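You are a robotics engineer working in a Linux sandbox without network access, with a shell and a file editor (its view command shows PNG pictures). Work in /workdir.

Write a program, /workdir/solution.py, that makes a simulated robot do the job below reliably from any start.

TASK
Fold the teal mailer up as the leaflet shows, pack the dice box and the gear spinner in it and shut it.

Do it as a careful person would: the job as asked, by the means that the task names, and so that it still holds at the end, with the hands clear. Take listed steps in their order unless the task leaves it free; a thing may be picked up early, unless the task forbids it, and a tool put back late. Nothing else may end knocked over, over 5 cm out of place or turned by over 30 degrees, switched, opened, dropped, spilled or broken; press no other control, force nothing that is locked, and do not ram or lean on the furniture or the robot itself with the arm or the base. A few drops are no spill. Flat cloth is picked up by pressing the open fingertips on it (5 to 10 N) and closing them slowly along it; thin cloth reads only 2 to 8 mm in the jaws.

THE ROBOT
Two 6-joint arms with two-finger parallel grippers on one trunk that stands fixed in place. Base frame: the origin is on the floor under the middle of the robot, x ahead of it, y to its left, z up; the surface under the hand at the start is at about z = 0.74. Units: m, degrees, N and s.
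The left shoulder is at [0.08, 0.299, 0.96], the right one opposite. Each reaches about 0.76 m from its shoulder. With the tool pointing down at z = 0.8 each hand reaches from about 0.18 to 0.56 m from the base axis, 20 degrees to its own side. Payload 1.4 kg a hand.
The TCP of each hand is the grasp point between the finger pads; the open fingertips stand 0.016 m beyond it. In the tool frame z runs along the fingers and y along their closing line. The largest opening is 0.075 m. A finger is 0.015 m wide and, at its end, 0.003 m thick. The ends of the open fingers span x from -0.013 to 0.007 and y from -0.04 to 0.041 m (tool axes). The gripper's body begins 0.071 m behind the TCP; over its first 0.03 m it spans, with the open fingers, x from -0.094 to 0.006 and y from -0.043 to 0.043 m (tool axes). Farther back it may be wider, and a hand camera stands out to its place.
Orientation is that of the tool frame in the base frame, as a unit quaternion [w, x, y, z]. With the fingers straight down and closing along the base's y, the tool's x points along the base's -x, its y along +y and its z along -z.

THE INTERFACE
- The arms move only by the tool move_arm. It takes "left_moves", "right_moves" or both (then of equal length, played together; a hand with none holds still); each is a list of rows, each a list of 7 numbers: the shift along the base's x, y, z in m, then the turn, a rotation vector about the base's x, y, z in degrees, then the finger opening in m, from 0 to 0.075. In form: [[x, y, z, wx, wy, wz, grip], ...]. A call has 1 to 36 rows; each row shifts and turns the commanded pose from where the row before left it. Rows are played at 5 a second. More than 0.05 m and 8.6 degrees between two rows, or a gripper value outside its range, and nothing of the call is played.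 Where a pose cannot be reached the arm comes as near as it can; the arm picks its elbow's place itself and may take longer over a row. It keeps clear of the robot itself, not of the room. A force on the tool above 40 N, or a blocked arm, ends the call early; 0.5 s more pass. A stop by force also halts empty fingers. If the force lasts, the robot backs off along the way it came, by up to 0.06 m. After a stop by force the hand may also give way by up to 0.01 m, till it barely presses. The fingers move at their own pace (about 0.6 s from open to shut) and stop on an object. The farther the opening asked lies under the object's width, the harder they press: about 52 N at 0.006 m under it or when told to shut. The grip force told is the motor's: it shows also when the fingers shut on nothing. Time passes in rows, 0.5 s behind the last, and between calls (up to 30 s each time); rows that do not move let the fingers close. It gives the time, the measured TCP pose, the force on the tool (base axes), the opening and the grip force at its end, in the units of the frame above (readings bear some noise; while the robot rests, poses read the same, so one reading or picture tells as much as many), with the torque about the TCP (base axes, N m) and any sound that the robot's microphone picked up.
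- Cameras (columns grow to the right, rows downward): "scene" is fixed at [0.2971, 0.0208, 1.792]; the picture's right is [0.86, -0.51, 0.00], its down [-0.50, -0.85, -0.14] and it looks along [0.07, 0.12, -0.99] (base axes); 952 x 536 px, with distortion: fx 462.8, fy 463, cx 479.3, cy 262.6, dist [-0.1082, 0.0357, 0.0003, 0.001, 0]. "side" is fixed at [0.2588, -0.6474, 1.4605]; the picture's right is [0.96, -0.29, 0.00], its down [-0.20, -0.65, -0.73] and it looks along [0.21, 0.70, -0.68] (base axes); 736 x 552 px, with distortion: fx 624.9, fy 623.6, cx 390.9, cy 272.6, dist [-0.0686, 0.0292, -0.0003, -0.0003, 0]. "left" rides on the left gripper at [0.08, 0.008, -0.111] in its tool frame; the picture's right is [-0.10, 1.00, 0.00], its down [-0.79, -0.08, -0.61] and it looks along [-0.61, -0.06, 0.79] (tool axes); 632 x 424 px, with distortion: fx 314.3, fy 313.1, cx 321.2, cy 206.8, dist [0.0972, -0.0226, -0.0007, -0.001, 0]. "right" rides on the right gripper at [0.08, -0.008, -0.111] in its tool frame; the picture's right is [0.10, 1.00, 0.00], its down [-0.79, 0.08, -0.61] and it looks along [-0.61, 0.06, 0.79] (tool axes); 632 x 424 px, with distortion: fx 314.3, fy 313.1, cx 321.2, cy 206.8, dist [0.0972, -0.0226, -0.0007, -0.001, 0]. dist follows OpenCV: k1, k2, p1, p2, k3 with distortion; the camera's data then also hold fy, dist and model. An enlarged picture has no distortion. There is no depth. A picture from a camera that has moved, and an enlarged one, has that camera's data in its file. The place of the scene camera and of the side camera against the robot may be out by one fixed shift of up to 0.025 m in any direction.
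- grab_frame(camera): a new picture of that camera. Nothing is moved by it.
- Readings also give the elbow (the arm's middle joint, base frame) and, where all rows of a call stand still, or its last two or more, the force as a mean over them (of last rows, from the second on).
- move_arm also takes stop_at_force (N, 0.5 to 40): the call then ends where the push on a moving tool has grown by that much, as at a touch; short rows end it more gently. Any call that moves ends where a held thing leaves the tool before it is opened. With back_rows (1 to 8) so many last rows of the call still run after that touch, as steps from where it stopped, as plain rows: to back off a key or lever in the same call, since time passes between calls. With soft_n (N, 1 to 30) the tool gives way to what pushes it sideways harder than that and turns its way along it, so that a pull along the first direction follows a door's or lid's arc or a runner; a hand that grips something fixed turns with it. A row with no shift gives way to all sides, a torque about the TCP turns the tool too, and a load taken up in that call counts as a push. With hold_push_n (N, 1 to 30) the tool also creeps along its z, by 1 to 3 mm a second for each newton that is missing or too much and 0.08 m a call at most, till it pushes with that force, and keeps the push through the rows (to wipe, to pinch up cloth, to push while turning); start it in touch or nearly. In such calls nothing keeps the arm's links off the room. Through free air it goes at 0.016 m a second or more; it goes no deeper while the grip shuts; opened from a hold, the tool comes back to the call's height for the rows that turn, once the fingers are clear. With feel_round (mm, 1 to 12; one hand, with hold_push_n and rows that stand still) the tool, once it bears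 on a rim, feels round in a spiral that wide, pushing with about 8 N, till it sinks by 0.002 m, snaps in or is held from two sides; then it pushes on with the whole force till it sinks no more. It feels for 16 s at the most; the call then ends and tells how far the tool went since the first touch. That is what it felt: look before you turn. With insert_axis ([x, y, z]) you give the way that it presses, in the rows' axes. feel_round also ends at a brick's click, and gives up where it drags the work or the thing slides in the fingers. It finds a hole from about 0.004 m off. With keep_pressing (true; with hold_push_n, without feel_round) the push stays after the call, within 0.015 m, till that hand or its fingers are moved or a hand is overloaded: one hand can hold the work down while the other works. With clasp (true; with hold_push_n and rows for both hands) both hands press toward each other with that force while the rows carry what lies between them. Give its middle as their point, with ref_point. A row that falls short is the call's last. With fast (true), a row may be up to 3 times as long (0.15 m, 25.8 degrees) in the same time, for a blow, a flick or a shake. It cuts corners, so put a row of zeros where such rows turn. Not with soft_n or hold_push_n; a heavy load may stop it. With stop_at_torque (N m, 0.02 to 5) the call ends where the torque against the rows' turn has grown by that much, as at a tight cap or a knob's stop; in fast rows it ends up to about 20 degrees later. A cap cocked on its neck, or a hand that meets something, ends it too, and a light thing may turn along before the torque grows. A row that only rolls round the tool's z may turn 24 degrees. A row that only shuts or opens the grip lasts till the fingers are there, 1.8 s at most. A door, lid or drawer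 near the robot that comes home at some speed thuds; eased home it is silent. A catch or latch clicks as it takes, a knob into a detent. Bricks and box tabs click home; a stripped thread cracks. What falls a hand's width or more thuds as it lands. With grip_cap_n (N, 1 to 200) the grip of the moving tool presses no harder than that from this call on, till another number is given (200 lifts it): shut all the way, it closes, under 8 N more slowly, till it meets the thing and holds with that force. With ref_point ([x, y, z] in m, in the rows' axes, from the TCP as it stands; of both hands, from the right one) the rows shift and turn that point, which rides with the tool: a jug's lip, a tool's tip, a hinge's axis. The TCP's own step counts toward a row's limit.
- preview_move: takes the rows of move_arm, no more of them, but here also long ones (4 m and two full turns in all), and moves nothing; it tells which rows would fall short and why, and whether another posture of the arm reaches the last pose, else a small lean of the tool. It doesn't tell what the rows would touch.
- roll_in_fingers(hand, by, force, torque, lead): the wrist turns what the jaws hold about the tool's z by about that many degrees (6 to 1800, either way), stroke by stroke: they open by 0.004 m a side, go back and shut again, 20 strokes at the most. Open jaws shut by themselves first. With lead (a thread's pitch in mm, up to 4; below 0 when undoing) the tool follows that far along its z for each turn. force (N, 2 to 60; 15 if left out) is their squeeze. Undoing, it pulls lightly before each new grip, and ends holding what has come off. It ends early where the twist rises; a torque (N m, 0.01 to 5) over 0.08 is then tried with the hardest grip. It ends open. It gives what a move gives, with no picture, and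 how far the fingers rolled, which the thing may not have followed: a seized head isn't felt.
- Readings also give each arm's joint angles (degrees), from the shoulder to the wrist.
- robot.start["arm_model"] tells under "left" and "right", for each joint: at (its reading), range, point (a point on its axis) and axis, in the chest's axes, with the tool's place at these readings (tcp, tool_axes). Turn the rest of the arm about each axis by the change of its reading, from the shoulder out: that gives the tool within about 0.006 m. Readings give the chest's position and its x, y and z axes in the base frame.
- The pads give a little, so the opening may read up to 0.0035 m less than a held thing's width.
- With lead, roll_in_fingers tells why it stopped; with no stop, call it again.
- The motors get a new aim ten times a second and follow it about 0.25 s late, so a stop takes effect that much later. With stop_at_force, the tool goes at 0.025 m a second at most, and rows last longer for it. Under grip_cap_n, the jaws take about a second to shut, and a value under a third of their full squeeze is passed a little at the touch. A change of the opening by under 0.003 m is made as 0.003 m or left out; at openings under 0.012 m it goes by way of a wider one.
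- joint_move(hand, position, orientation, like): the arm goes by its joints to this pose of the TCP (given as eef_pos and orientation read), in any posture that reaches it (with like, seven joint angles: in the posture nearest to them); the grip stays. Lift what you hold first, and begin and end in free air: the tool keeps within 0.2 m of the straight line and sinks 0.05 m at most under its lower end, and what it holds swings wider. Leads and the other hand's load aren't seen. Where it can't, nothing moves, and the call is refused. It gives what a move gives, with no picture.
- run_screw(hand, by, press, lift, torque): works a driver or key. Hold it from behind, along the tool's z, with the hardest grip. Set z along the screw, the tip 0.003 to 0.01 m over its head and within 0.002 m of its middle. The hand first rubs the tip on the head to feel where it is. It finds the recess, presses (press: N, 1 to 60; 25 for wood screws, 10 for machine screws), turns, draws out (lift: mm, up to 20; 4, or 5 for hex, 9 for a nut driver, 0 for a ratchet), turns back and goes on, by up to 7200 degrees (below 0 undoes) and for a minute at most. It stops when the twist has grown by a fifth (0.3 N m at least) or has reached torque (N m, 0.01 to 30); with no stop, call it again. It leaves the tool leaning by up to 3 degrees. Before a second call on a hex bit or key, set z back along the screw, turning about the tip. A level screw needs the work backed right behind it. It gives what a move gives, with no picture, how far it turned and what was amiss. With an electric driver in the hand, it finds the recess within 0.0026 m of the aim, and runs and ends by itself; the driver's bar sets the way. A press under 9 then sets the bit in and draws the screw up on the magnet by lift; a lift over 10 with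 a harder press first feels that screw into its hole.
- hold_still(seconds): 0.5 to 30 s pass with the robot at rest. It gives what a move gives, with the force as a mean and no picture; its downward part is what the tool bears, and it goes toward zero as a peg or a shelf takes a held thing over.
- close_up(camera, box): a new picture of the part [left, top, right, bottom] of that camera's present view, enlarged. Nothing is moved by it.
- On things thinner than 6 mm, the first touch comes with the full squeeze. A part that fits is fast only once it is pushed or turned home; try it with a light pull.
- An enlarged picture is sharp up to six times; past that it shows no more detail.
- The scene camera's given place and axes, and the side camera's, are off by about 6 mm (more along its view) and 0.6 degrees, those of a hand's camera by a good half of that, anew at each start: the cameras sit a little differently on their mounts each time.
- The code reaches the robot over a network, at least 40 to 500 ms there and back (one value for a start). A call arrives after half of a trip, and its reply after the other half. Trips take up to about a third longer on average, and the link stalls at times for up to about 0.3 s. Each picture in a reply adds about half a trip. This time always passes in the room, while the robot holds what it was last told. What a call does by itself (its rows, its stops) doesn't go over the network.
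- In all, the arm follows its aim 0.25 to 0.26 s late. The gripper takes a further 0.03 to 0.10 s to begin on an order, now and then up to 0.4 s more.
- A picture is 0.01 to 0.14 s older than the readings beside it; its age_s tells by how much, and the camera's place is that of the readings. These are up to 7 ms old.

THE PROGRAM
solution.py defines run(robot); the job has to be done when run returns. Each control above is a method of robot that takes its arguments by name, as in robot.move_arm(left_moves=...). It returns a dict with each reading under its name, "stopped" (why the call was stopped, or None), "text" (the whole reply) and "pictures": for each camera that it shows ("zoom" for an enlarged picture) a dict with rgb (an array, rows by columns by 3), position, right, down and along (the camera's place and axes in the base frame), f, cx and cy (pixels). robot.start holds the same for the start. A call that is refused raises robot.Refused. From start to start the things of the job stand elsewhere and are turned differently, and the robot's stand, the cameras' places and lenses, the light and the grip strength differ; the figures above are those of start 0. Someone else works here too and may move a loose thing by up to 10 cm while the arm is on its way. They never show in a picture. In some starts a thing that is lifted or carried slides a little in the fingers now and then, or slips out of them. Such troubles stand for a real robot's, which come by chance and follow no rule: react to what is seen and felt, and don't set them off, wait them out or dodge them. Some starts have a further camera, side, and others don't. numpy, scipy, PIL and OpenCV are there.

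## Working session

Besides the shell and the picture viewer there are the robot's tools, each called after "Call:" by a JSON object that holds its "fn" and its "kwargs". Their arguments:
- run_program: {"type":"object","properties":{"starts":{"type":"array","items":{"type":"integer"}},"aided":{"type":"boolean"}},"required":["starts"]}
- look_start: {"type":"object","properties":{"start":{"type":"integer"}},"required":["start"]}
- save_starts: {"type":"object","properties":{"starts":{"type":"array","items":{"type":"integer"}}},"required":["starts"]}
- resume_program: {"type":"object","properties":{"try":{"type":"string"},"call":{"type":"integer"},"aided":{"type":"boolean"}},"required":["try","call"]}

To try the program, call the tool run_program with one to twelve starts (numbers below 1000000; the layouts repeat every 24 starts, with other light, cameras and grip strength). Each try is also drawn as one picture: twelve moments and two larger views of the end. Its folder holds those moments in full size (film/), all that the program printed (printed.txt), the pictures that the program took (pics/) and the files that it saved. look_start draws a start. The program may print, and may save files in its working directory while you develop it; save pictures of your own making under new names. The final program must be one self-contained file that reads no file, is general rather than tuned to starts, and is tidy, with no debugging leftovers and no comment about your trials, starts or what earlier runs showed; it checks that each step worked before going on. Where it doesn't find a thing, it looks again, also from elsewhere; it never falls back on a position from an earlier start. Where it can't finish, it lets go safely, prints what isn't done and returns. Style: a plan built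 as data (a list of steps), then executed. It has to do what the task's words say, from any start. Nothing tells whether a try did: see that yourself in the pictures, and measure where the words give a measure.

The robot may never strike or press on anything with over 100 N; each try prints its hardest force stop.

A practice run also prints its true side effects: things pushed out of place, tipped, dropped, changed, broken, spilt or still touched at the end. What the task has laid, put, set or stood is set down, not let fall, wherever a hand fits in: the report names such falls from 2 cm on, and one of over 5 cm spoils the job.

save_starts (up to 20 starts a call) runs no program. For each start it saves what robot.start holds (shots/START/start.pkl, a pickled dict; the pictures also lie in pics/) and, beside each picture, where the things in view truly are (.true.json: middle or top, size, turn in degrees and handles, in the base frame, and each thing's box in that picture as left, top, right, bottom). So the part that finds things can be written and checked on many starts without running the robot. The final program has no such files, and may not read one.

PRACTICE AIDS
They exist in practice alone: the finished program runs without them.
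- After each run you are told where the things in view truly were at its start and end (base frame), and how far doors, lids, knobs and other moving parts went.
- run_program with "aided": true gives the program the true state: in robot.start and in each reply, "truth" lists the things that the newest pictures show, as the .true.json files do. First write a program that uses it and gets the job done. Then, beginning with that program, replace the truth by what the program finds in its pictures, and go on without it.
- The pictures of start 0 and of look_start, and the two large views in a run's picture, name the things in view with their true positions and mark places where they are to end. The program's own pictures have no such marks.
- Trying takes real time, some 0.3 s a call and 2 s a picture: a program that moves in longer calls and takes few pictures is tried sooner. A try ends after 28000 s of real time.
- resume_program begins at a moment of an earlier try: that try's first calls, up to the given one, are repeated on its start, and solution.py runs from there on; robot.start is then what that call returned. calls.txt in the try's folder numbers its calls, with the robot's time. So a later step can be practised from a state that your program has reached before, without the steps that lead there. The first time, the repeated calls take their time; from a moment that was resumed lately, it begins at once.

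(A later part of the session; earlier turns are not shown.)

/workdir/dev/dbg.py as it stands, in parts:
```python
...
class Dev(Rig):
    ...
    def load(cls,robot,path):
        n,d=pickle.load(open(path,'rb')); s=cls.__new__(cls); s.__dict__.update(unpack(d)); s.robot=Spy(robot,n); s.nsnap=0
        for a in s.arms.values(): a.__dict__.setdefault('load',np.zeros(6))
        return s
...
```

```bash
cd /workdir && cat dev/dbg.py && cat exp/e10.py && cat exp/e11.py && cat mont.py && ls
```

```text
import pickle, os, time
from PIL import Image
np.set_printoptions(precision=4, suppress=True, linewidth=200)
LOG=open('log.txt','w') if __name__!='offline' else None
def log(*a):
    LOG.write(' '.join(str(x) for x in a)+'\n'); LOG.flush()
def truth_pose(truth):
    m=[t for t in truth if t['name']=='teal mailer'][0]
    return frame(turn([0,0,m['yaw']]),[*m['centre'][:2],0.74])
def angles(truth):
    ab=lambda n:''.join(w[0] for w in n.split()[2:]) if 'lid' not in n else 'lid' if n.endswith('lid') else n.split()[2][0]+'wing'
    return ' '.join(sorted(f"{ab(t['name'])}={t['now']:.0f}" for t in truth if 'now' in t and abs(t['now'])>0.6))+' | '+' '.join(f"{t['centre'][0]*1000:.0f},{t['centre'][1]*1000:.0f},{t['centre'][2]*1000-741:.0f} y{t['yaw']:.0f} t{t['tilt']}" for t in truth if t['name']=='teal mailer')
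STD=('time','left_','right_','chest','left joints allow','right joints allow','taken')
class Spy:
    def __init__(s,robot,n=0): s._r=robot; s.start=robot.start; s.Refused=robot.Refused; s.n=n; s.truth=[]; s.t=0
    def __getattr__(s,name):
        def f(**kw):
            r=getattr(s._r,name)(**kw); s.n+=1; s.truth=r.get('truth',s.truth); s.t=r.get('time',s.t)
            ex=[l for l in r['text'].split('\n') if not l.startswith(STD) and name not in('close_up','preview_move')]
            if ex or r['stopped']: log('   !!',s.n,name,r['stopped'] or '',' / '.join(ex)[:300])
            return r
        return f
def TOOL(yaw,roll=0,pitch=0):
    "tool down; its x (camera side) at yaw degrees in the mailer frame; then tilted about own x / y"
    return turn([0,0,yaw])@np.diag([1.,-1,-1])@turn([roll,0,0])@turn([0,pitch,0])
TIP=np.array([-1,0,16.])
def pack(o):
    if type(o).__module__==Rig.__module__: return {'__cls':type(o).__name__,'d':pack(o.__dict__)}
    if isinstance(o,dict): return {k:pack(v) for k,v in o.items()}
    if isinstance(o,(list,tuple)): return type(o)(pack(v) for v in o)
    return o
def unpack(o):
    if isinstance(o,dict) and '__cls' in o:
        c=globals()[o['__cls']]; x=c.__new__(c); x.__dict__.update(unpack(o['d'])); return x
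    if isinstance(o,dict): return {k:unpack(v) for k,v in o.items()}
    if isinstance(o,(list,tuple)): return type(o)(unpack(v) for v in o)
    return o
class Dev(Rig):
    nsnap=0
    def P(s,p,R,tool=TIP):
        return s.M@frame(R,(np.array(p,float)-R@np.array(tool,float))*MM)
    def F(s,*f): return s.M[:3,:3]@np.array(f,float)
    def W(s,p,R,tool=TIP,w=None,f=(0,0,0),rows=1):
        return Way(None if p is None else s.P(p,R,tool),None if w is None else w*MM,s.F(*f),np.array(tool)*MM,rows)
    def at(s,h,tool=TIP):
        return (apply(inverse(s.M)@s.arms[h].pose,np.array(tool)*MM)/MM).round(1)
    def st(s,h,tag,tool=TIP):
        a=s.arms[h]; G=inverse(s.M)@a.true_pose(a.goal,a.heading)
        log(s.robot.n,tag,h[0],'at',s.at(h,tool),'err',(s.at(h,tool)-apply(G,np.array(tool)*MM)/MM).round(1),'F',(a.force@s.M[:3,:3]).round(0),'w',round(a.width*1000,1),angles(s.robot.truth))
    def hand_view(s,h):
        v=View({'rgb':np.zeros((424,632,3),'u1'),'f':314,'cx':321,'cy':207,'right':[1,0,0],'down':[0,1,0],'along':[0,0,1],'position':[0,0,0]}); v.pose=s.arms[h].pose@s.arms[h].mount; return v
    def snap(s,cam,p=(0,0,30),half=150):
        s.nsnap+=1
        if cam in SIDES and half==150: r=s.robot.grab_frame(camera=cam); rgb=r['pictures'][cam]['rgb']
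        elif cam in SIDES:
            a=s.arms[cam]; v=View(s.robot.start['pictures'][cam]) if 0 else s.hand_view(cam); P=apply(s.M,np.array(p)*MM); u=v.project(P); hp=half*MM*v.f[0]/np.linalg.norm(P-v.pose[:3,3]); H,W=v.rgb.shape[:2]
            r=s.robot.close_up(camera=cam,box=[int(max(0,u[0]-hp)),int(max(0,u[1]-hp*.75)),int(min(W,u[0]+hp)),int(min(H,u[1]+hp*.75))]); rgb=r['pictures']['zoom']['rgb']
        else:
            v=s.fixed[cam]; P=apply(s.M,np.array(p)*MM); u=v.project(P); hp=half*MM*v.f[0]/np.linalg.norm(P-v.pose[:3,3]); H,W=v.rgb.shape[:2]
            r=s.robot.close_up(camera=cam,box=[int(max(0,u[0]-hp)),int(max(0,u[1]-hp*.75)),int(min(W,u[0]+hp)),int(min(H,u[1]+hp*.75))]); rgb=r['pictures']['zoom']['rgb']
        Image.fromarray(rgb).save(f's{s.nsnap:02d}.png'); log(s.robot.n,'  snap',s.nsnap,angles(r.get('truth',[])))
    def save(s,name):
        rb=s.robot; s.robot=None; pickle.dump((rb.n,pack(s.__dict__)),open(f'ck_{name}.pkl','wb')); s.robot=rb; log('CHECKPOINT',name,'call',rb.n)
    @classmethod
    def load(cls,robot,path):
        n,d=pickle.load(open(path,'rb')); s=cls.__new__(cls); s.__dict__.update(unpack(d)); s.robot=Spy(robot,n); s.nsnap=0
        for a in s.arms.values(): a.__dict__.setdefault('load',np.zeros(6))
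        return s
def dev_start(robot,n=9):
    b=Dev(Spy(robot)); b.fixed={c:View(robot.start['pictures'][c]) for c in('scene','side')}; b.M=truth_pose(robot.start['truth'])
    DOWN=np.diag([-1.,1,-1]); park={'left':frame(DOWN,[0.25,0.42,0.95]),'right':frame(DOWN,[0.25,-0.42,0.95])}
    b.move({h:[Way(park[h],0.075)] for h in SIDES},0.2); rng=np.random.default_rng(1); S=[]
    for h,sg in(('left',1),('right',-1)):
        a=b.arms[h]; raw=[]
        while len(raw)<n:
            R=turn([0,0,rng.uniform(-90,90)-sg*35])@turn([rng.uniform(-35,35),rng.uniform(-40,15),0])@DOWN
            p=b.M[:3,3]+[rng.uniform(-0.13,0.12),sg*rng.uniform(-0.08,0.2),rng.uniform(0.09,0.17)]
            q2,e=a.solve(frame(R,p),a.q)
            if e>1e-4 or np.degrees(np.minimum(q2-a.limits[:,0],a.limits[:,1]-q2)).min()<12 or q2[2]>np.radians(155): continue
            cp=p+R@[0.08,0,-0.111]; al=R@[-0.5,0,0.86]; hit=cp+al*(0.74-cp[2])/al[2]
            if np.linalg.norm(hit-apply(b.M,[0,0.05,0]))>0.1: continue
            b.move({h:[Way(frame(R,p),0.075)]},0.22); v=b.look(h)
            M,k,e=fit_blank(v,b.M,(45,30,20,12,8,5,3,3)); raw.append((v,a.q,a.heading,inverse(M)@v.pose,k,e,a.goal+a.push-a.q))
        m0=a.mount; a.mount,e=fit_mount([r[0] for r in raw],a.mount); log(h,'mount',gap(a.mount,m0)*1000,e,[(r[4],round(r[5],2)) for r in raw])
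        S+=[(h,q,hd,0,T@inverse(a.mount)) for v,q,hd,T,k,e,l in raw if k>80 and e<0.3]
        for j in range(6):
            A=np.array([[1,r[2][j]] for r in raw]); x=np.linalg.solve(A.T@A+np.eye(2),A.T@[r[6][j] for r in raw]+[0,a.lead[1,j]]); a.lead[:,j]=x[0]+np.array([-1,1])*max(x[1],0.001)
        log('lead',np.degrees(a.lead).round(2).tolist())
        b.move({h:[Way(park[h])]},0.22)
    Ms=[b.M]; r=calibrate(b.arms,S,Ms); log('cal',(r.std(0)*1000).round(2),(gap(Ms[0],b.M)*1000).round(1)); b.D=Ms[0]@inverse(fine_truth(robot.start['truth'])); b.M=Ms[0]; b.S=S
    for h in SIDES: log(b.arms[h].errors.round(2).tolist(),(b.arms[h].tool*1000).round(1))
    b.save('cal'); log(os.getcwd(),os.path.exists('/workdir/dev/core.py')); return b
def ang(b,name):
    t=[t['now'] for t in b.robot.truth if t['name']=='teal mailer '+name]; return t[0] if t else None
def cs(a): return np.cos(np.radians(a)),np.sin(np.radians(a))
def spring(b,h):
    "force the tool exerts (mailer axes), from the joint lag"
    a=b.arms[h]; qc,_=a.solve(a.aim,a.q); tau=(qc-a.q-a.push)*a.STIFFNESS; T,J=a.jacobian(a.q); Jp=J[:3]+np.cross(J[3:].T,0.016*T[:3,2]).T
    w=1/np.array([.3,.8,.6,.05,.06,.05]); return (np.linalg.lstsq(Jp.T*w[:,None],tau*w,rcond=None)[0]@b.M[:3,:3]).round(1)
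import glob
def _call(s,name,**kw):
    r=Rig.call(s,name,**kw); auto(s); return r
def auto(s):
    os.makedirs('ck',exist_ok=True)
    pickle.dump((s.robot.n,s.robot.truth,pack({k:v for k,v in s.__dict__.items() if k not in('robot','fixed','reply')})),open(f'ck/{s.robot.n}.pkl','wb'))
Dev.call=_call
def resume(robot,run,n):
    d=glob.glob(f'/workdir/runs/{run}*')[0]; m=max(k for k in (int(os.path.basename(f)[:-4]) for f in glob.glob(d+'/ck/*.pkl')) if k<=n)
    _,truth,st=pickle.load(open(f'{d}/ck/{m}.pkl','rb')); s=Dev.__new__(Dev); s.__dict__.update(unpack(st)); s.robot=Spy(robot,n); s.robot.truth=truth; s.nsnap=0
    s0=pickle.load(open(f'/workdir/shots/{int(d.split("start")[-1])}/start.pkl','rb')); s.fixed={c:View(s0['pictures'][c]) for c in('scene','side') if c in s0['pictures']}
    return s
def retruth(b):
    "set the mailer frame from the truth, keeping the calibration's offset"
    T=fine_truth(b.robot.truth)
    b.M=b.D@T
def fine_truth(truth):
    m=[t for t in truth if t['name']=='teal mailer'][0]; T=truth_pose(truth)
    ref={'right outer wall':(83.2,0),'left outer wall':(-83.2,0),'front wall':(0,-51.5),'back wall':(0,51.5)}
    A=[(0,0)]; B=[m['centre'][:2]]
    for t in truth:
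        if t['name'][12:] in ref: A.append(np.array(ref[t['name'][12:]])*MM); B.append(t['pivot'][:2])
    A=np.array(A,float); B=np.array(B,float); R=T[:2,:2]; a=(A-A.mean(0))@R.T; c=B-B.mean(0)
    d=(a[:,0]*c[:,1]-a[:,1]*c[:,0]).sum()/((a*a).sum()+0.01); R=turn([0,0,m['yaw']+np.degrees(d)])
    return frame(R,[*(B.mean(0)-R[:2,:2]@A.mean(0)),0.74])
def run(robot):
    b=Dev.load(robot,'/workdir/runs/016_start22/ck_up.pkl'); h='right'
    b.D=b.M@inverse(frame(turn([0,0,-84.8]),[0.38,0.0372,0.74]))
    I=(-1,-39,16); O=(-1,37.5,16); C=(5,0,16); RL=TOOL(180,0,-40); RR=TOOL(0,40,0); X=55
    b.move({h:[b.W(None,RR,I,w=75),b.W([40,-45,25],TOOL(0,-25,0),I),b.W([X,-125,40],TOOL(0,0,0),O,75),b.W([X,-125,20],RR,O),b.W([X,-120,2.5],RR,O)]},grip_cap_n=200)
    b.move({'left':[b.W([-55,5,70],RL,C,75),b.W([-55,5,10],RL,C),b.W([-55,5,3],RL,C),b.W(None,RL,C,f=(0,0,-22))]})
    b.move({h:[b.W([X,-102,3],RR,O)]},0.04)
    def arc(a,f=0,r=42):
        c,s=cs(a); return b.W([X,-51.5-r*c-2*s,2+r*s],RR,O,f=(0,f*s,f*c))
    def go(a0,top,f=4):
        b.move({h:[arc(a,min(f,a/10)) for a in np.arange(a0,top,10)]+[arc(top,f)]},0.08); b.st(h,top,O); log('        F',spring(b,h))
    def back(top,last):
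        b.move({h:[arc(a,min(2,a/20)) for a in np.arange(top,last,-10)]+[arc(last)]},0.1); b.st(h,'   back',O)
    go(5,85); back(85,10); go(10,85); back(85,10); go(10,85); b.call('hold_still',seconds=20); b.st(h,'   wait',O);log('        F',spring(b,h)); back(85,10)
    b.call('hold_still',seconds=10); b.st(h,'   wait',O); retruth(b)
    X=10; O=(-1,-3,16); RR=TOOL(0,30,0)
    b.move({h:[b.W([40,-110,20],TOOL(0,30,0),(-1,37.5,16)),b.W([X,-110,20],RR,O,0),b.W([X,-100,15],RR,O,0)],'left':[b.W([-55,5,15],RL,C,0,rows=4),b.W([-10,42,15],RL,C),b.W([-10,42,3],RL,C),b.W(None,RL,C,f=(0,0,-22))]})
    last=20
    for top in (110,130,150,170):
        go(last,top); b.snap(h); last=top-90; back(top,last)
def run(robot):
    b=resume(robot,'021',55); h='right'; retruth(b)
    C=(5,0,16); RL=TOOL(180,0,-40)
    X=22; O=(-1,-3,16); RR=TOOL(0,30,0)
    def arc(a,f=0,r=45):
        c,s=cs(a); return b.W([X,-51.5-r*c-2*s,2+r*s],RR,O,f=(0,f*s,f*c-f*0.5*s))
    def go(a0,top,f=4):
        b.move({h:[arc(a,min(f,a/15)) for a in np.arange(a0,top,10)]+[arc(top,f)]},0.08); b.st(h,top,O); log('        F',spring(b,h))
    def back(top,last):
        b.move({h:[arc(a,0) for a in np.arange(top,last,-10)]+[arc(last)]},0.1); b.st(h,'   back',O)
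    b.move({'left':[b.W([-55,5,15],RL,C),b.W([-55,95,15],RL,C),b.W([15,125,15],RL,C),b.W([15,125,3],RL,C),b.W(None,RL,C,f=(0,0,-25))]})
    b.move({h:[b.W([40,-135,15],TOOL(0,30,0),(-1,37.5,16)),b.W([40,-150,65],TOOL(0,0,0),(-1,37.5,16)),b.W([X,-125,65],TOOL(0,0,0),(-1,0,16),0,rows=5),b.W([X,-125,20],TOOL(0,0,0),(-1,0,16),0,rows=5),b.W([X,-112,15],RR,O,0),b.W([X,-100,15],RR,O,0)]})
    last=20
    for top in (110,130,150,175):
        go(last,top); b.snap(h); last=top-95; back(top,last)
import sys,glob,cv2,numpy as np
d=sorted(glob.glob('runs/*'))[-1] if len(sys.argv)<2 or sys.argv[1]=='-' else glob.glob('runs/'+sys.argv[1]+'*')[0]
fs=sorted(glob.glob(d+'/s[0-9]*.png'))
if len(sys.argv)>2: fs=[f for f in fs if int(f.split('/s')[-1][:-4]) in eval(sys.argv[2])]
if not fs: print(d); sys.exit()
n=len(fs); cols=1 if n==1 else 2 if n<=4 else 3 if n<=9 else 4; w={1:800,2:640,3:500,4:400}[cols]; h=w*3//4
ims=[]
for f in fs:
    im=cv2.imread(f); H,W=im.shape[:2]
    if W>H*4/3: x=int((W-H*4/3)/2); im=im[:,x:W-x]
    im=cv2.resize(im,(w,h),interpolation=cv2.INTER_AREA); im=(255*(im/255.)**0.8).astype('u1'); cv2.putText(im,f.split('/')[-1][:-4],(5,20),0,0.7,(0,0,255),2); ims.append(im)
while len(ims)%cols: ims.append(ims[0]*0)
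cv2.imwrite('tmp/a.png',np.vstack([np.hstack(ims[i:i+cols]) for i in range(0,len(ims),cols)])); print(d)
dev
exp
mk.sh
mont.py
pics
runs
shots
solution.py
start0
tmp
```

```bash
cd /workdir && ls tmp runs pics start0/pics | head -120; python3 -c "import mujoco; print(mujoco.__version__)"; pip list 2>/dev/null | head -80
```

```text
pics:

runs:
003_start12
004_start12
005_start12
006_start12
007_start22
007_start8
008_start22
009_start22
010_start22
011_start22
012_start22
013_start22
014_start22
015_start22
016_start22
017_start22
018_start22
019_start22
020_start22
021_start22
022_start22
023_start22

start0/pics:
000_left.json
000_left.png
000_right.json
000_right.png
000_scene.json
000_scene.png
000_side.json
000_side.png

tmp:
a.png
b.png
ba.py
cal1.py
fing.py
geo.py
gv.py
m_scene_0.png
m_scene_1.png
m_scene_2.png
m_scene_3.png
montage.py
outl.py
rect.png
rect.py
t1.py
t2.py
t3.py
top.py
3.10.0
```

View /workdir/start0/pics/000_side.png

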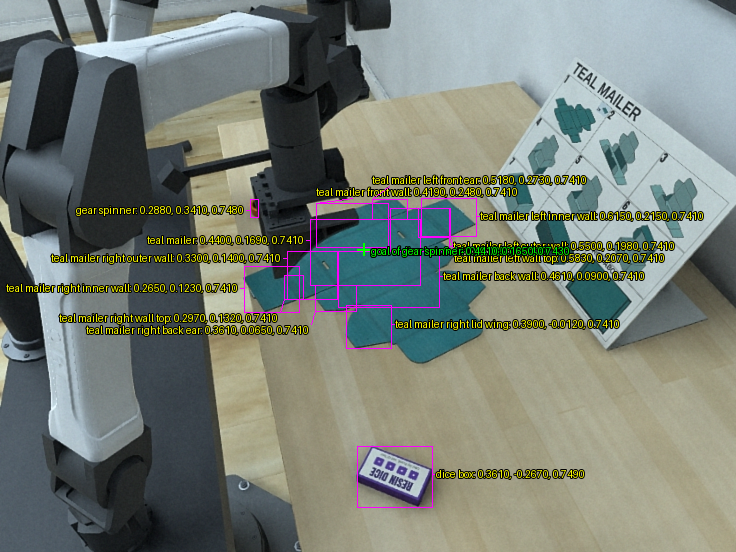

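```bash
cd /workdir && ls runs/003_start12 runs/003_start12/pics runs/004_start12 runs/005_start12 runs/006_start12 | head -100; python3 - <<'E'
import json,glob
f=sorted(glob.glob('shots/22/pics/*scene.true.json'))[0]
d=json.load(open(f))
for t in (d if isinstance(d,list) else d.get('things',d)):
    print({k:v for k,v in t.items() if k not in('box',)})
E
```

```text
runs/003_start12:
blank.png
blankA.png
blankB.png
blankC.png
calls.txt
film
film.png
leaf.png
leafA.png
leafB.png
leafC.png
leafD.png
pics
printed.txt
solution.py

runs/003_start12/pics:
000_left.json
000_left.png
000_right.json
000_right.png
000_scene.json
000_scene.png
000_side.json
000_side.png
001_zoom.json
001_zoom.png
002_zoom.json
002_zoom.png
003_zoom.json
003_zoom.png
004_zoom.json
004_zoom.png
005_zoom.json
005_zoom.png
006_zoom.json
006_zoom.png
007_zoom.json
007_zoom.png
008_zoom.json
008_zoom.png
009_zoom.json
009_zoom.png

runs/004_start12:
a_scene.png
a_side.png
b_scene.png
b_side.png
c_scene.png
c_side.png
calls.txt
d_scene.png
d_side.png
e_scene.png
e_side.png
f_scene.png
f_side.png
film
film.png
pics
printed.txt
solution.py

runs/005_start12:
calls.txt
film
film.png
out.pkl
pics
printed.txt
solution.py

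runs/006_start12:
calls.txt
film
film.png
log.txt
pics
printed.txt
s01.png
s02.png
s03.png
s04.png
s05.png
s06.png
solution.py
{'name': 'teal mailer', 'centre': [0.38, 0.037, 0.741], 'size': [0.166, 0.103, 0.003], 'yaw': -85.0, 'tilt': 0, 'foot_top_z': [0.74, 0.743]}
{'name': 'dice box', 'centre': [0.351, -0.26, 0.749], 'size': [0.084, 0.046, 0.018], 'yaw': 95.0, 'tilt': 0, 'foot_top_z': [0.74, 0.758]}
{'name': 'teal mailer inside', 'top': [0.384, 0.037, 0.743], 'size': [0.122, 0.076], 'yaw': -85.0}
{'name': 'gear spinner', 'centre': [0.537, 0.261, 0.748], 'size': [0.052, 0.052, 0.016], 'yaw': 26.0, 'tilt': 0, 'foot_top_z': [0.74, 0.756]}
{'name': 'teal mailer right inner wall', 'centre': [0.397, -0.143, 0.741], 'handles': [[0.399, -0.165, 0.741]], 'moves': 'turns', 'axis': [-1.0, -0.09, 0.0], 'pivot': [0.394, -0.113, 0.741], 'now': -0.0, 'shut_open': [90.0, 0.0]}
{'name': 'teal mailer right wall top', 'centre': [0.394, -0.11, 0.741], 'moves': 'turns', 'axis': [-1.0, -0.09, 0.0], 'pivot': [0.393, -0.107, 0.741], 'now': -0.0, 'shut_open': [90.0, 0.0]}
{'name': 'teal mailer right outer wall', 'centre': [0.391, -0.076, 0.741], 'moves': 'turns', 'axis': [-1.0, -0.09, 0.0], 'pivot': [0.388, -0.046, 0.741], 'now': -0.0, 'shut_open': [90.0, 0.0]}
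{'name': 'teal mailer right front ear', 'centre': [0.309, -0.072, 0.741], 'handles': [[0.315, -0.089, 0.741]], 'moves': 'turns', 'axis': [-1.0, -0.09, 0.0], 'pivot': [0.305, -0.05, 0.741], 'now': -0.0, 'shut_open': [90.0, 0.0]}
{'name': 'teal mailer right back ear', 'centre': [0.47, -0.058, 0.741], 'handles': [[0.468, -0.075, 0.741]], 'moves': 'turns', 'axis': [-1.0, -0.09, 0.0], 'pivot': [0.47, -0.035, 0.741], 'now': 0.0, 'shut_open': [90.0, 0.0]}
{'name': 'teal mailer front wall', 'centre': [0.299, 0.03, 0.741], 'moves': 'turns', 'axis': [-0.09, 1.0, 0.0], 'pivot': [0.329, 0.032, 0.741], 'now': 0.0, 'shut_open': [90.0, 0.0]}
{'name': 'teal mailer right lid wing', 'centre': [0.551, -0.042, 0.741], 'handles': [[0.562, -0.063, 0.741]], 'moves': 'turns', 'axis': [-1.0, -0.09, 0.0], 'pivot': [0.547, -0.02, 0.741], 'now': 0.0, 'shut_open': [90.0, 0.0]}
{'name': 'teal mailer back wall', 'centre': [0.462, 0.045, 0.741], 'moves': 'turns', 'axis': [0.09, -1.0, 0.0], 'pivot': [0.431, 0.042, 0.741], 'now': -0.0, 'shut_open': [90.0, 0.0]}
{'name': 'teal mailer lid', 'centre': [0.542, 0.052, 0.741], 'moves': 'turns', 'axis': [0.09, -1.0, 0.0], 'pivot': [0.492, 0.047, 0.741], 'now': -0.0, 'shut_open': [90.0, 0.0]}
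{'name': 'teal mailer left inner wall', 'centre': [0.364, 0.217, 0.741], 'handles': [[0.361, 0.239, 0.741]], 'moves': 'turns', 'axis': [1.0, 0.09, 0.0], 'pivot': [0.366, 0.187, 0.741], 'now': -0.0, 'shut_open': [90.0, 0.0]}
{'name': 'teal mailer left front ear', 'centre': [0.291, 0.132, 0.741], 'handles': [[0.293, 0.149, 0.741]], 'moves': 'turns', 'axis': [1.0, 0.09, 0.0], 'pivot': [0.29, 0.109, 0.741], 'now': -0.0, 'shut_open': [90.0, 0.0]}
{'name': 'teal mailer left outer wall', 'centre': [0.37, 0.151, 0.741], 'moves': 'turns', 'axis': [1.0, 0.09, 0.0], 'pivot': [0.372, 0.12, 0.741], 'now': -0.0, 'shut_open': [90.0, 0.0]}
```

```bash
cd /workdir && python3 - <<'E'
import cv2,numpy as np
ims=[cv2.imread(f'runs/003_start12/leaf{k}.png') for k in 'ABCD']
print([i.shape for i in ims])
ims=[cv2.resize(i,(700,int(700*i.shape[0]/i.shape[1]))) for i in ims]
h=max(i.shape[0] for i in ims)
ims=[cv2.copyMakeBorder(i,0,h-i.shape[0],0,0,0) for i in ims]
cv2.imwrite('tmp/a.png',np.vstack([np.hstack(ims[:2]),np.hstack(ims[2:])]))
E
```

```text
[(537, 952, 3), (537, 952, 3), (537, 952, 3), (537, 952, 3)]
```

View /workdir/tmp/a.png

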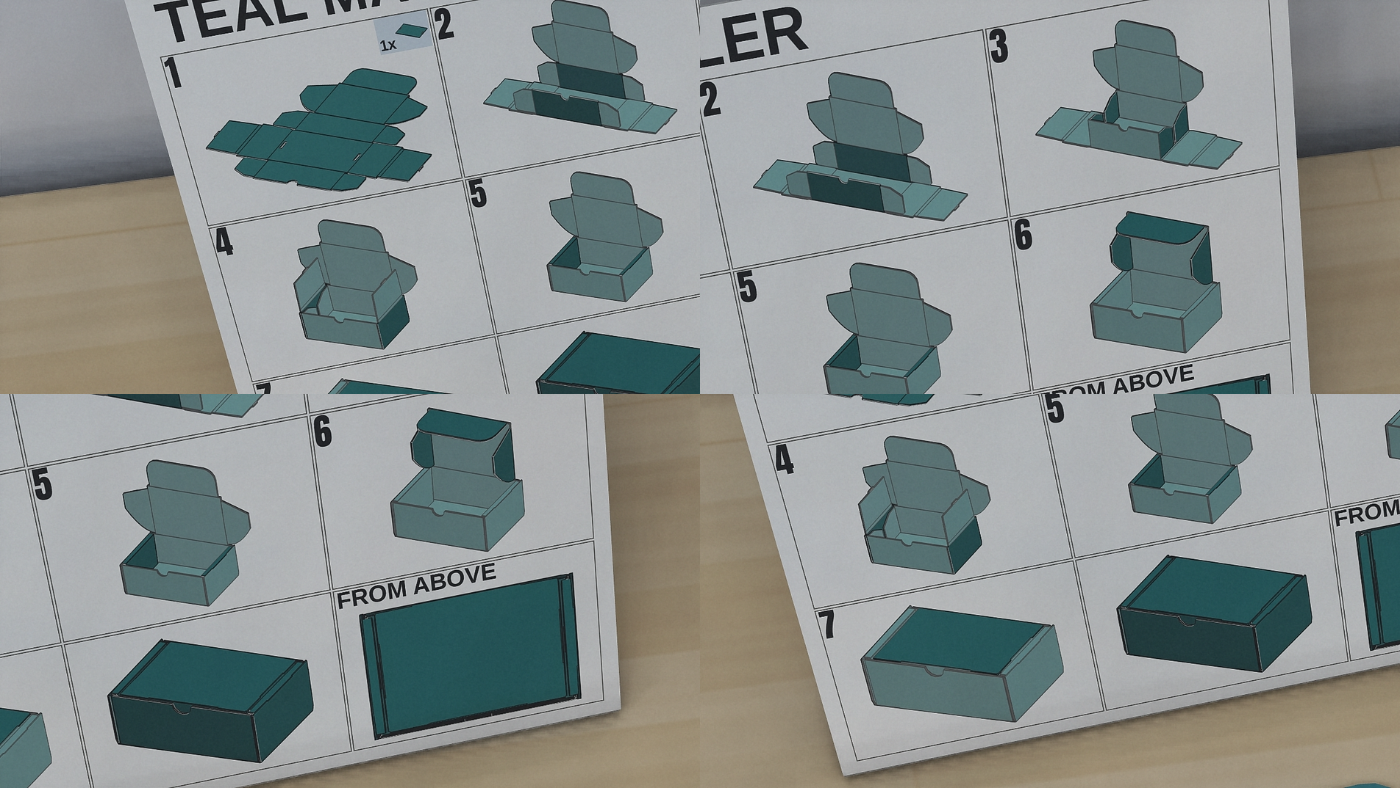

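```bash
cd /workdir && python3 - <<'E'
import cv2,numpy as np
ims=[cv2.imread(f'runs/004_start12/{k}_side.png') for k in 'abcdef']
print([i.shape for i in ims])
ims=[(255*(cv2.resize(i,(500,375))/255.)**0.6).astype('u1') for i in ims]
cv2.imwrite('tmp/a.png',np.vstack([np.hstack(ims[:3]),np.hstack(ims[3:])]))
E
for g in osmesa egl; do MUJOCO_GL=$g timeout 60 python3 -c "
import mujoco
m=mujoco.MjModel.from_xml_string('<mujoco><worldbody><geom size=\"1\"/></worldbody></mujoco>')
r=mujoco.Renderer(m,100,100); d=mujoco.MjData(m); r.update_scene(d); print('$g ok',r.render().shape)" 2>&1 | tail -1; done
python3 - <<'E'
import pickle,numpy as np
s=pickle.load(open('/workdir/shots/22/start.pkl','rb')); m=s['arm_model']['right']
for k in m: print(k,np.round(m[k],4).tolist())
print([k for k in s])
E
```

```text
[(550, 736, 3), (550, 736, 3), (550, 736, 3), (550, 736, 3), (550, 736, 3), (550, 736, 3)]
AttributeError: 'NoneType' object has no attribute 'glGetError'
AttributeError: 'NoneType' object has no attribute 'eglQueryString'
at [21.15, 20.72, 0.0, 86.38, 72.83, 89.59, 21.05]
range [[-148.0, 173.0], [-88.0, 118.0], [0.0, 0.0], [2.0, 175.0], [-88.0, 88.0], [2.0, 178.0], [-118.0, 118.0]]
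point [[0.06, -0.3, -0.0409], [0.0786, -0.2928, 0.0], [0.0786, -0.2928, 0.0], [0.1658, -0.2591, 0.2469], [0.4006, -0.1682, 0.2322], [0.4375, -0.1539, 0.1583], [0.4007, -0.1679, 0.1229]]
axis [[0.0, 0.0, 1.0], [-0.3609, 0.9326, 0.0], [0.0, 0.0, 0.0], [-0.3609, 0.9326, 0.0], [-0.3609, 0.9326, 0.0], [-0.9326, -0.3609, -0.0013], [-0.0013, 0.0072, -1.0]]Traceback (most recent call last):
  File "<stdin>", line 3, in <module>
    return _wrapfunc(a, 'round', decimals=decimals, out=out)
    return _wrapit(obj, method, *args, **kwds)
    result = getattr(arr, method)(*args, **kwds)
numpy._core._exceptions._UFuncOutputCastingError: Cannot cast ufunc 'multiply' output from dtype('float64') to dtype('bool') with casting rule 'same_kind'
```

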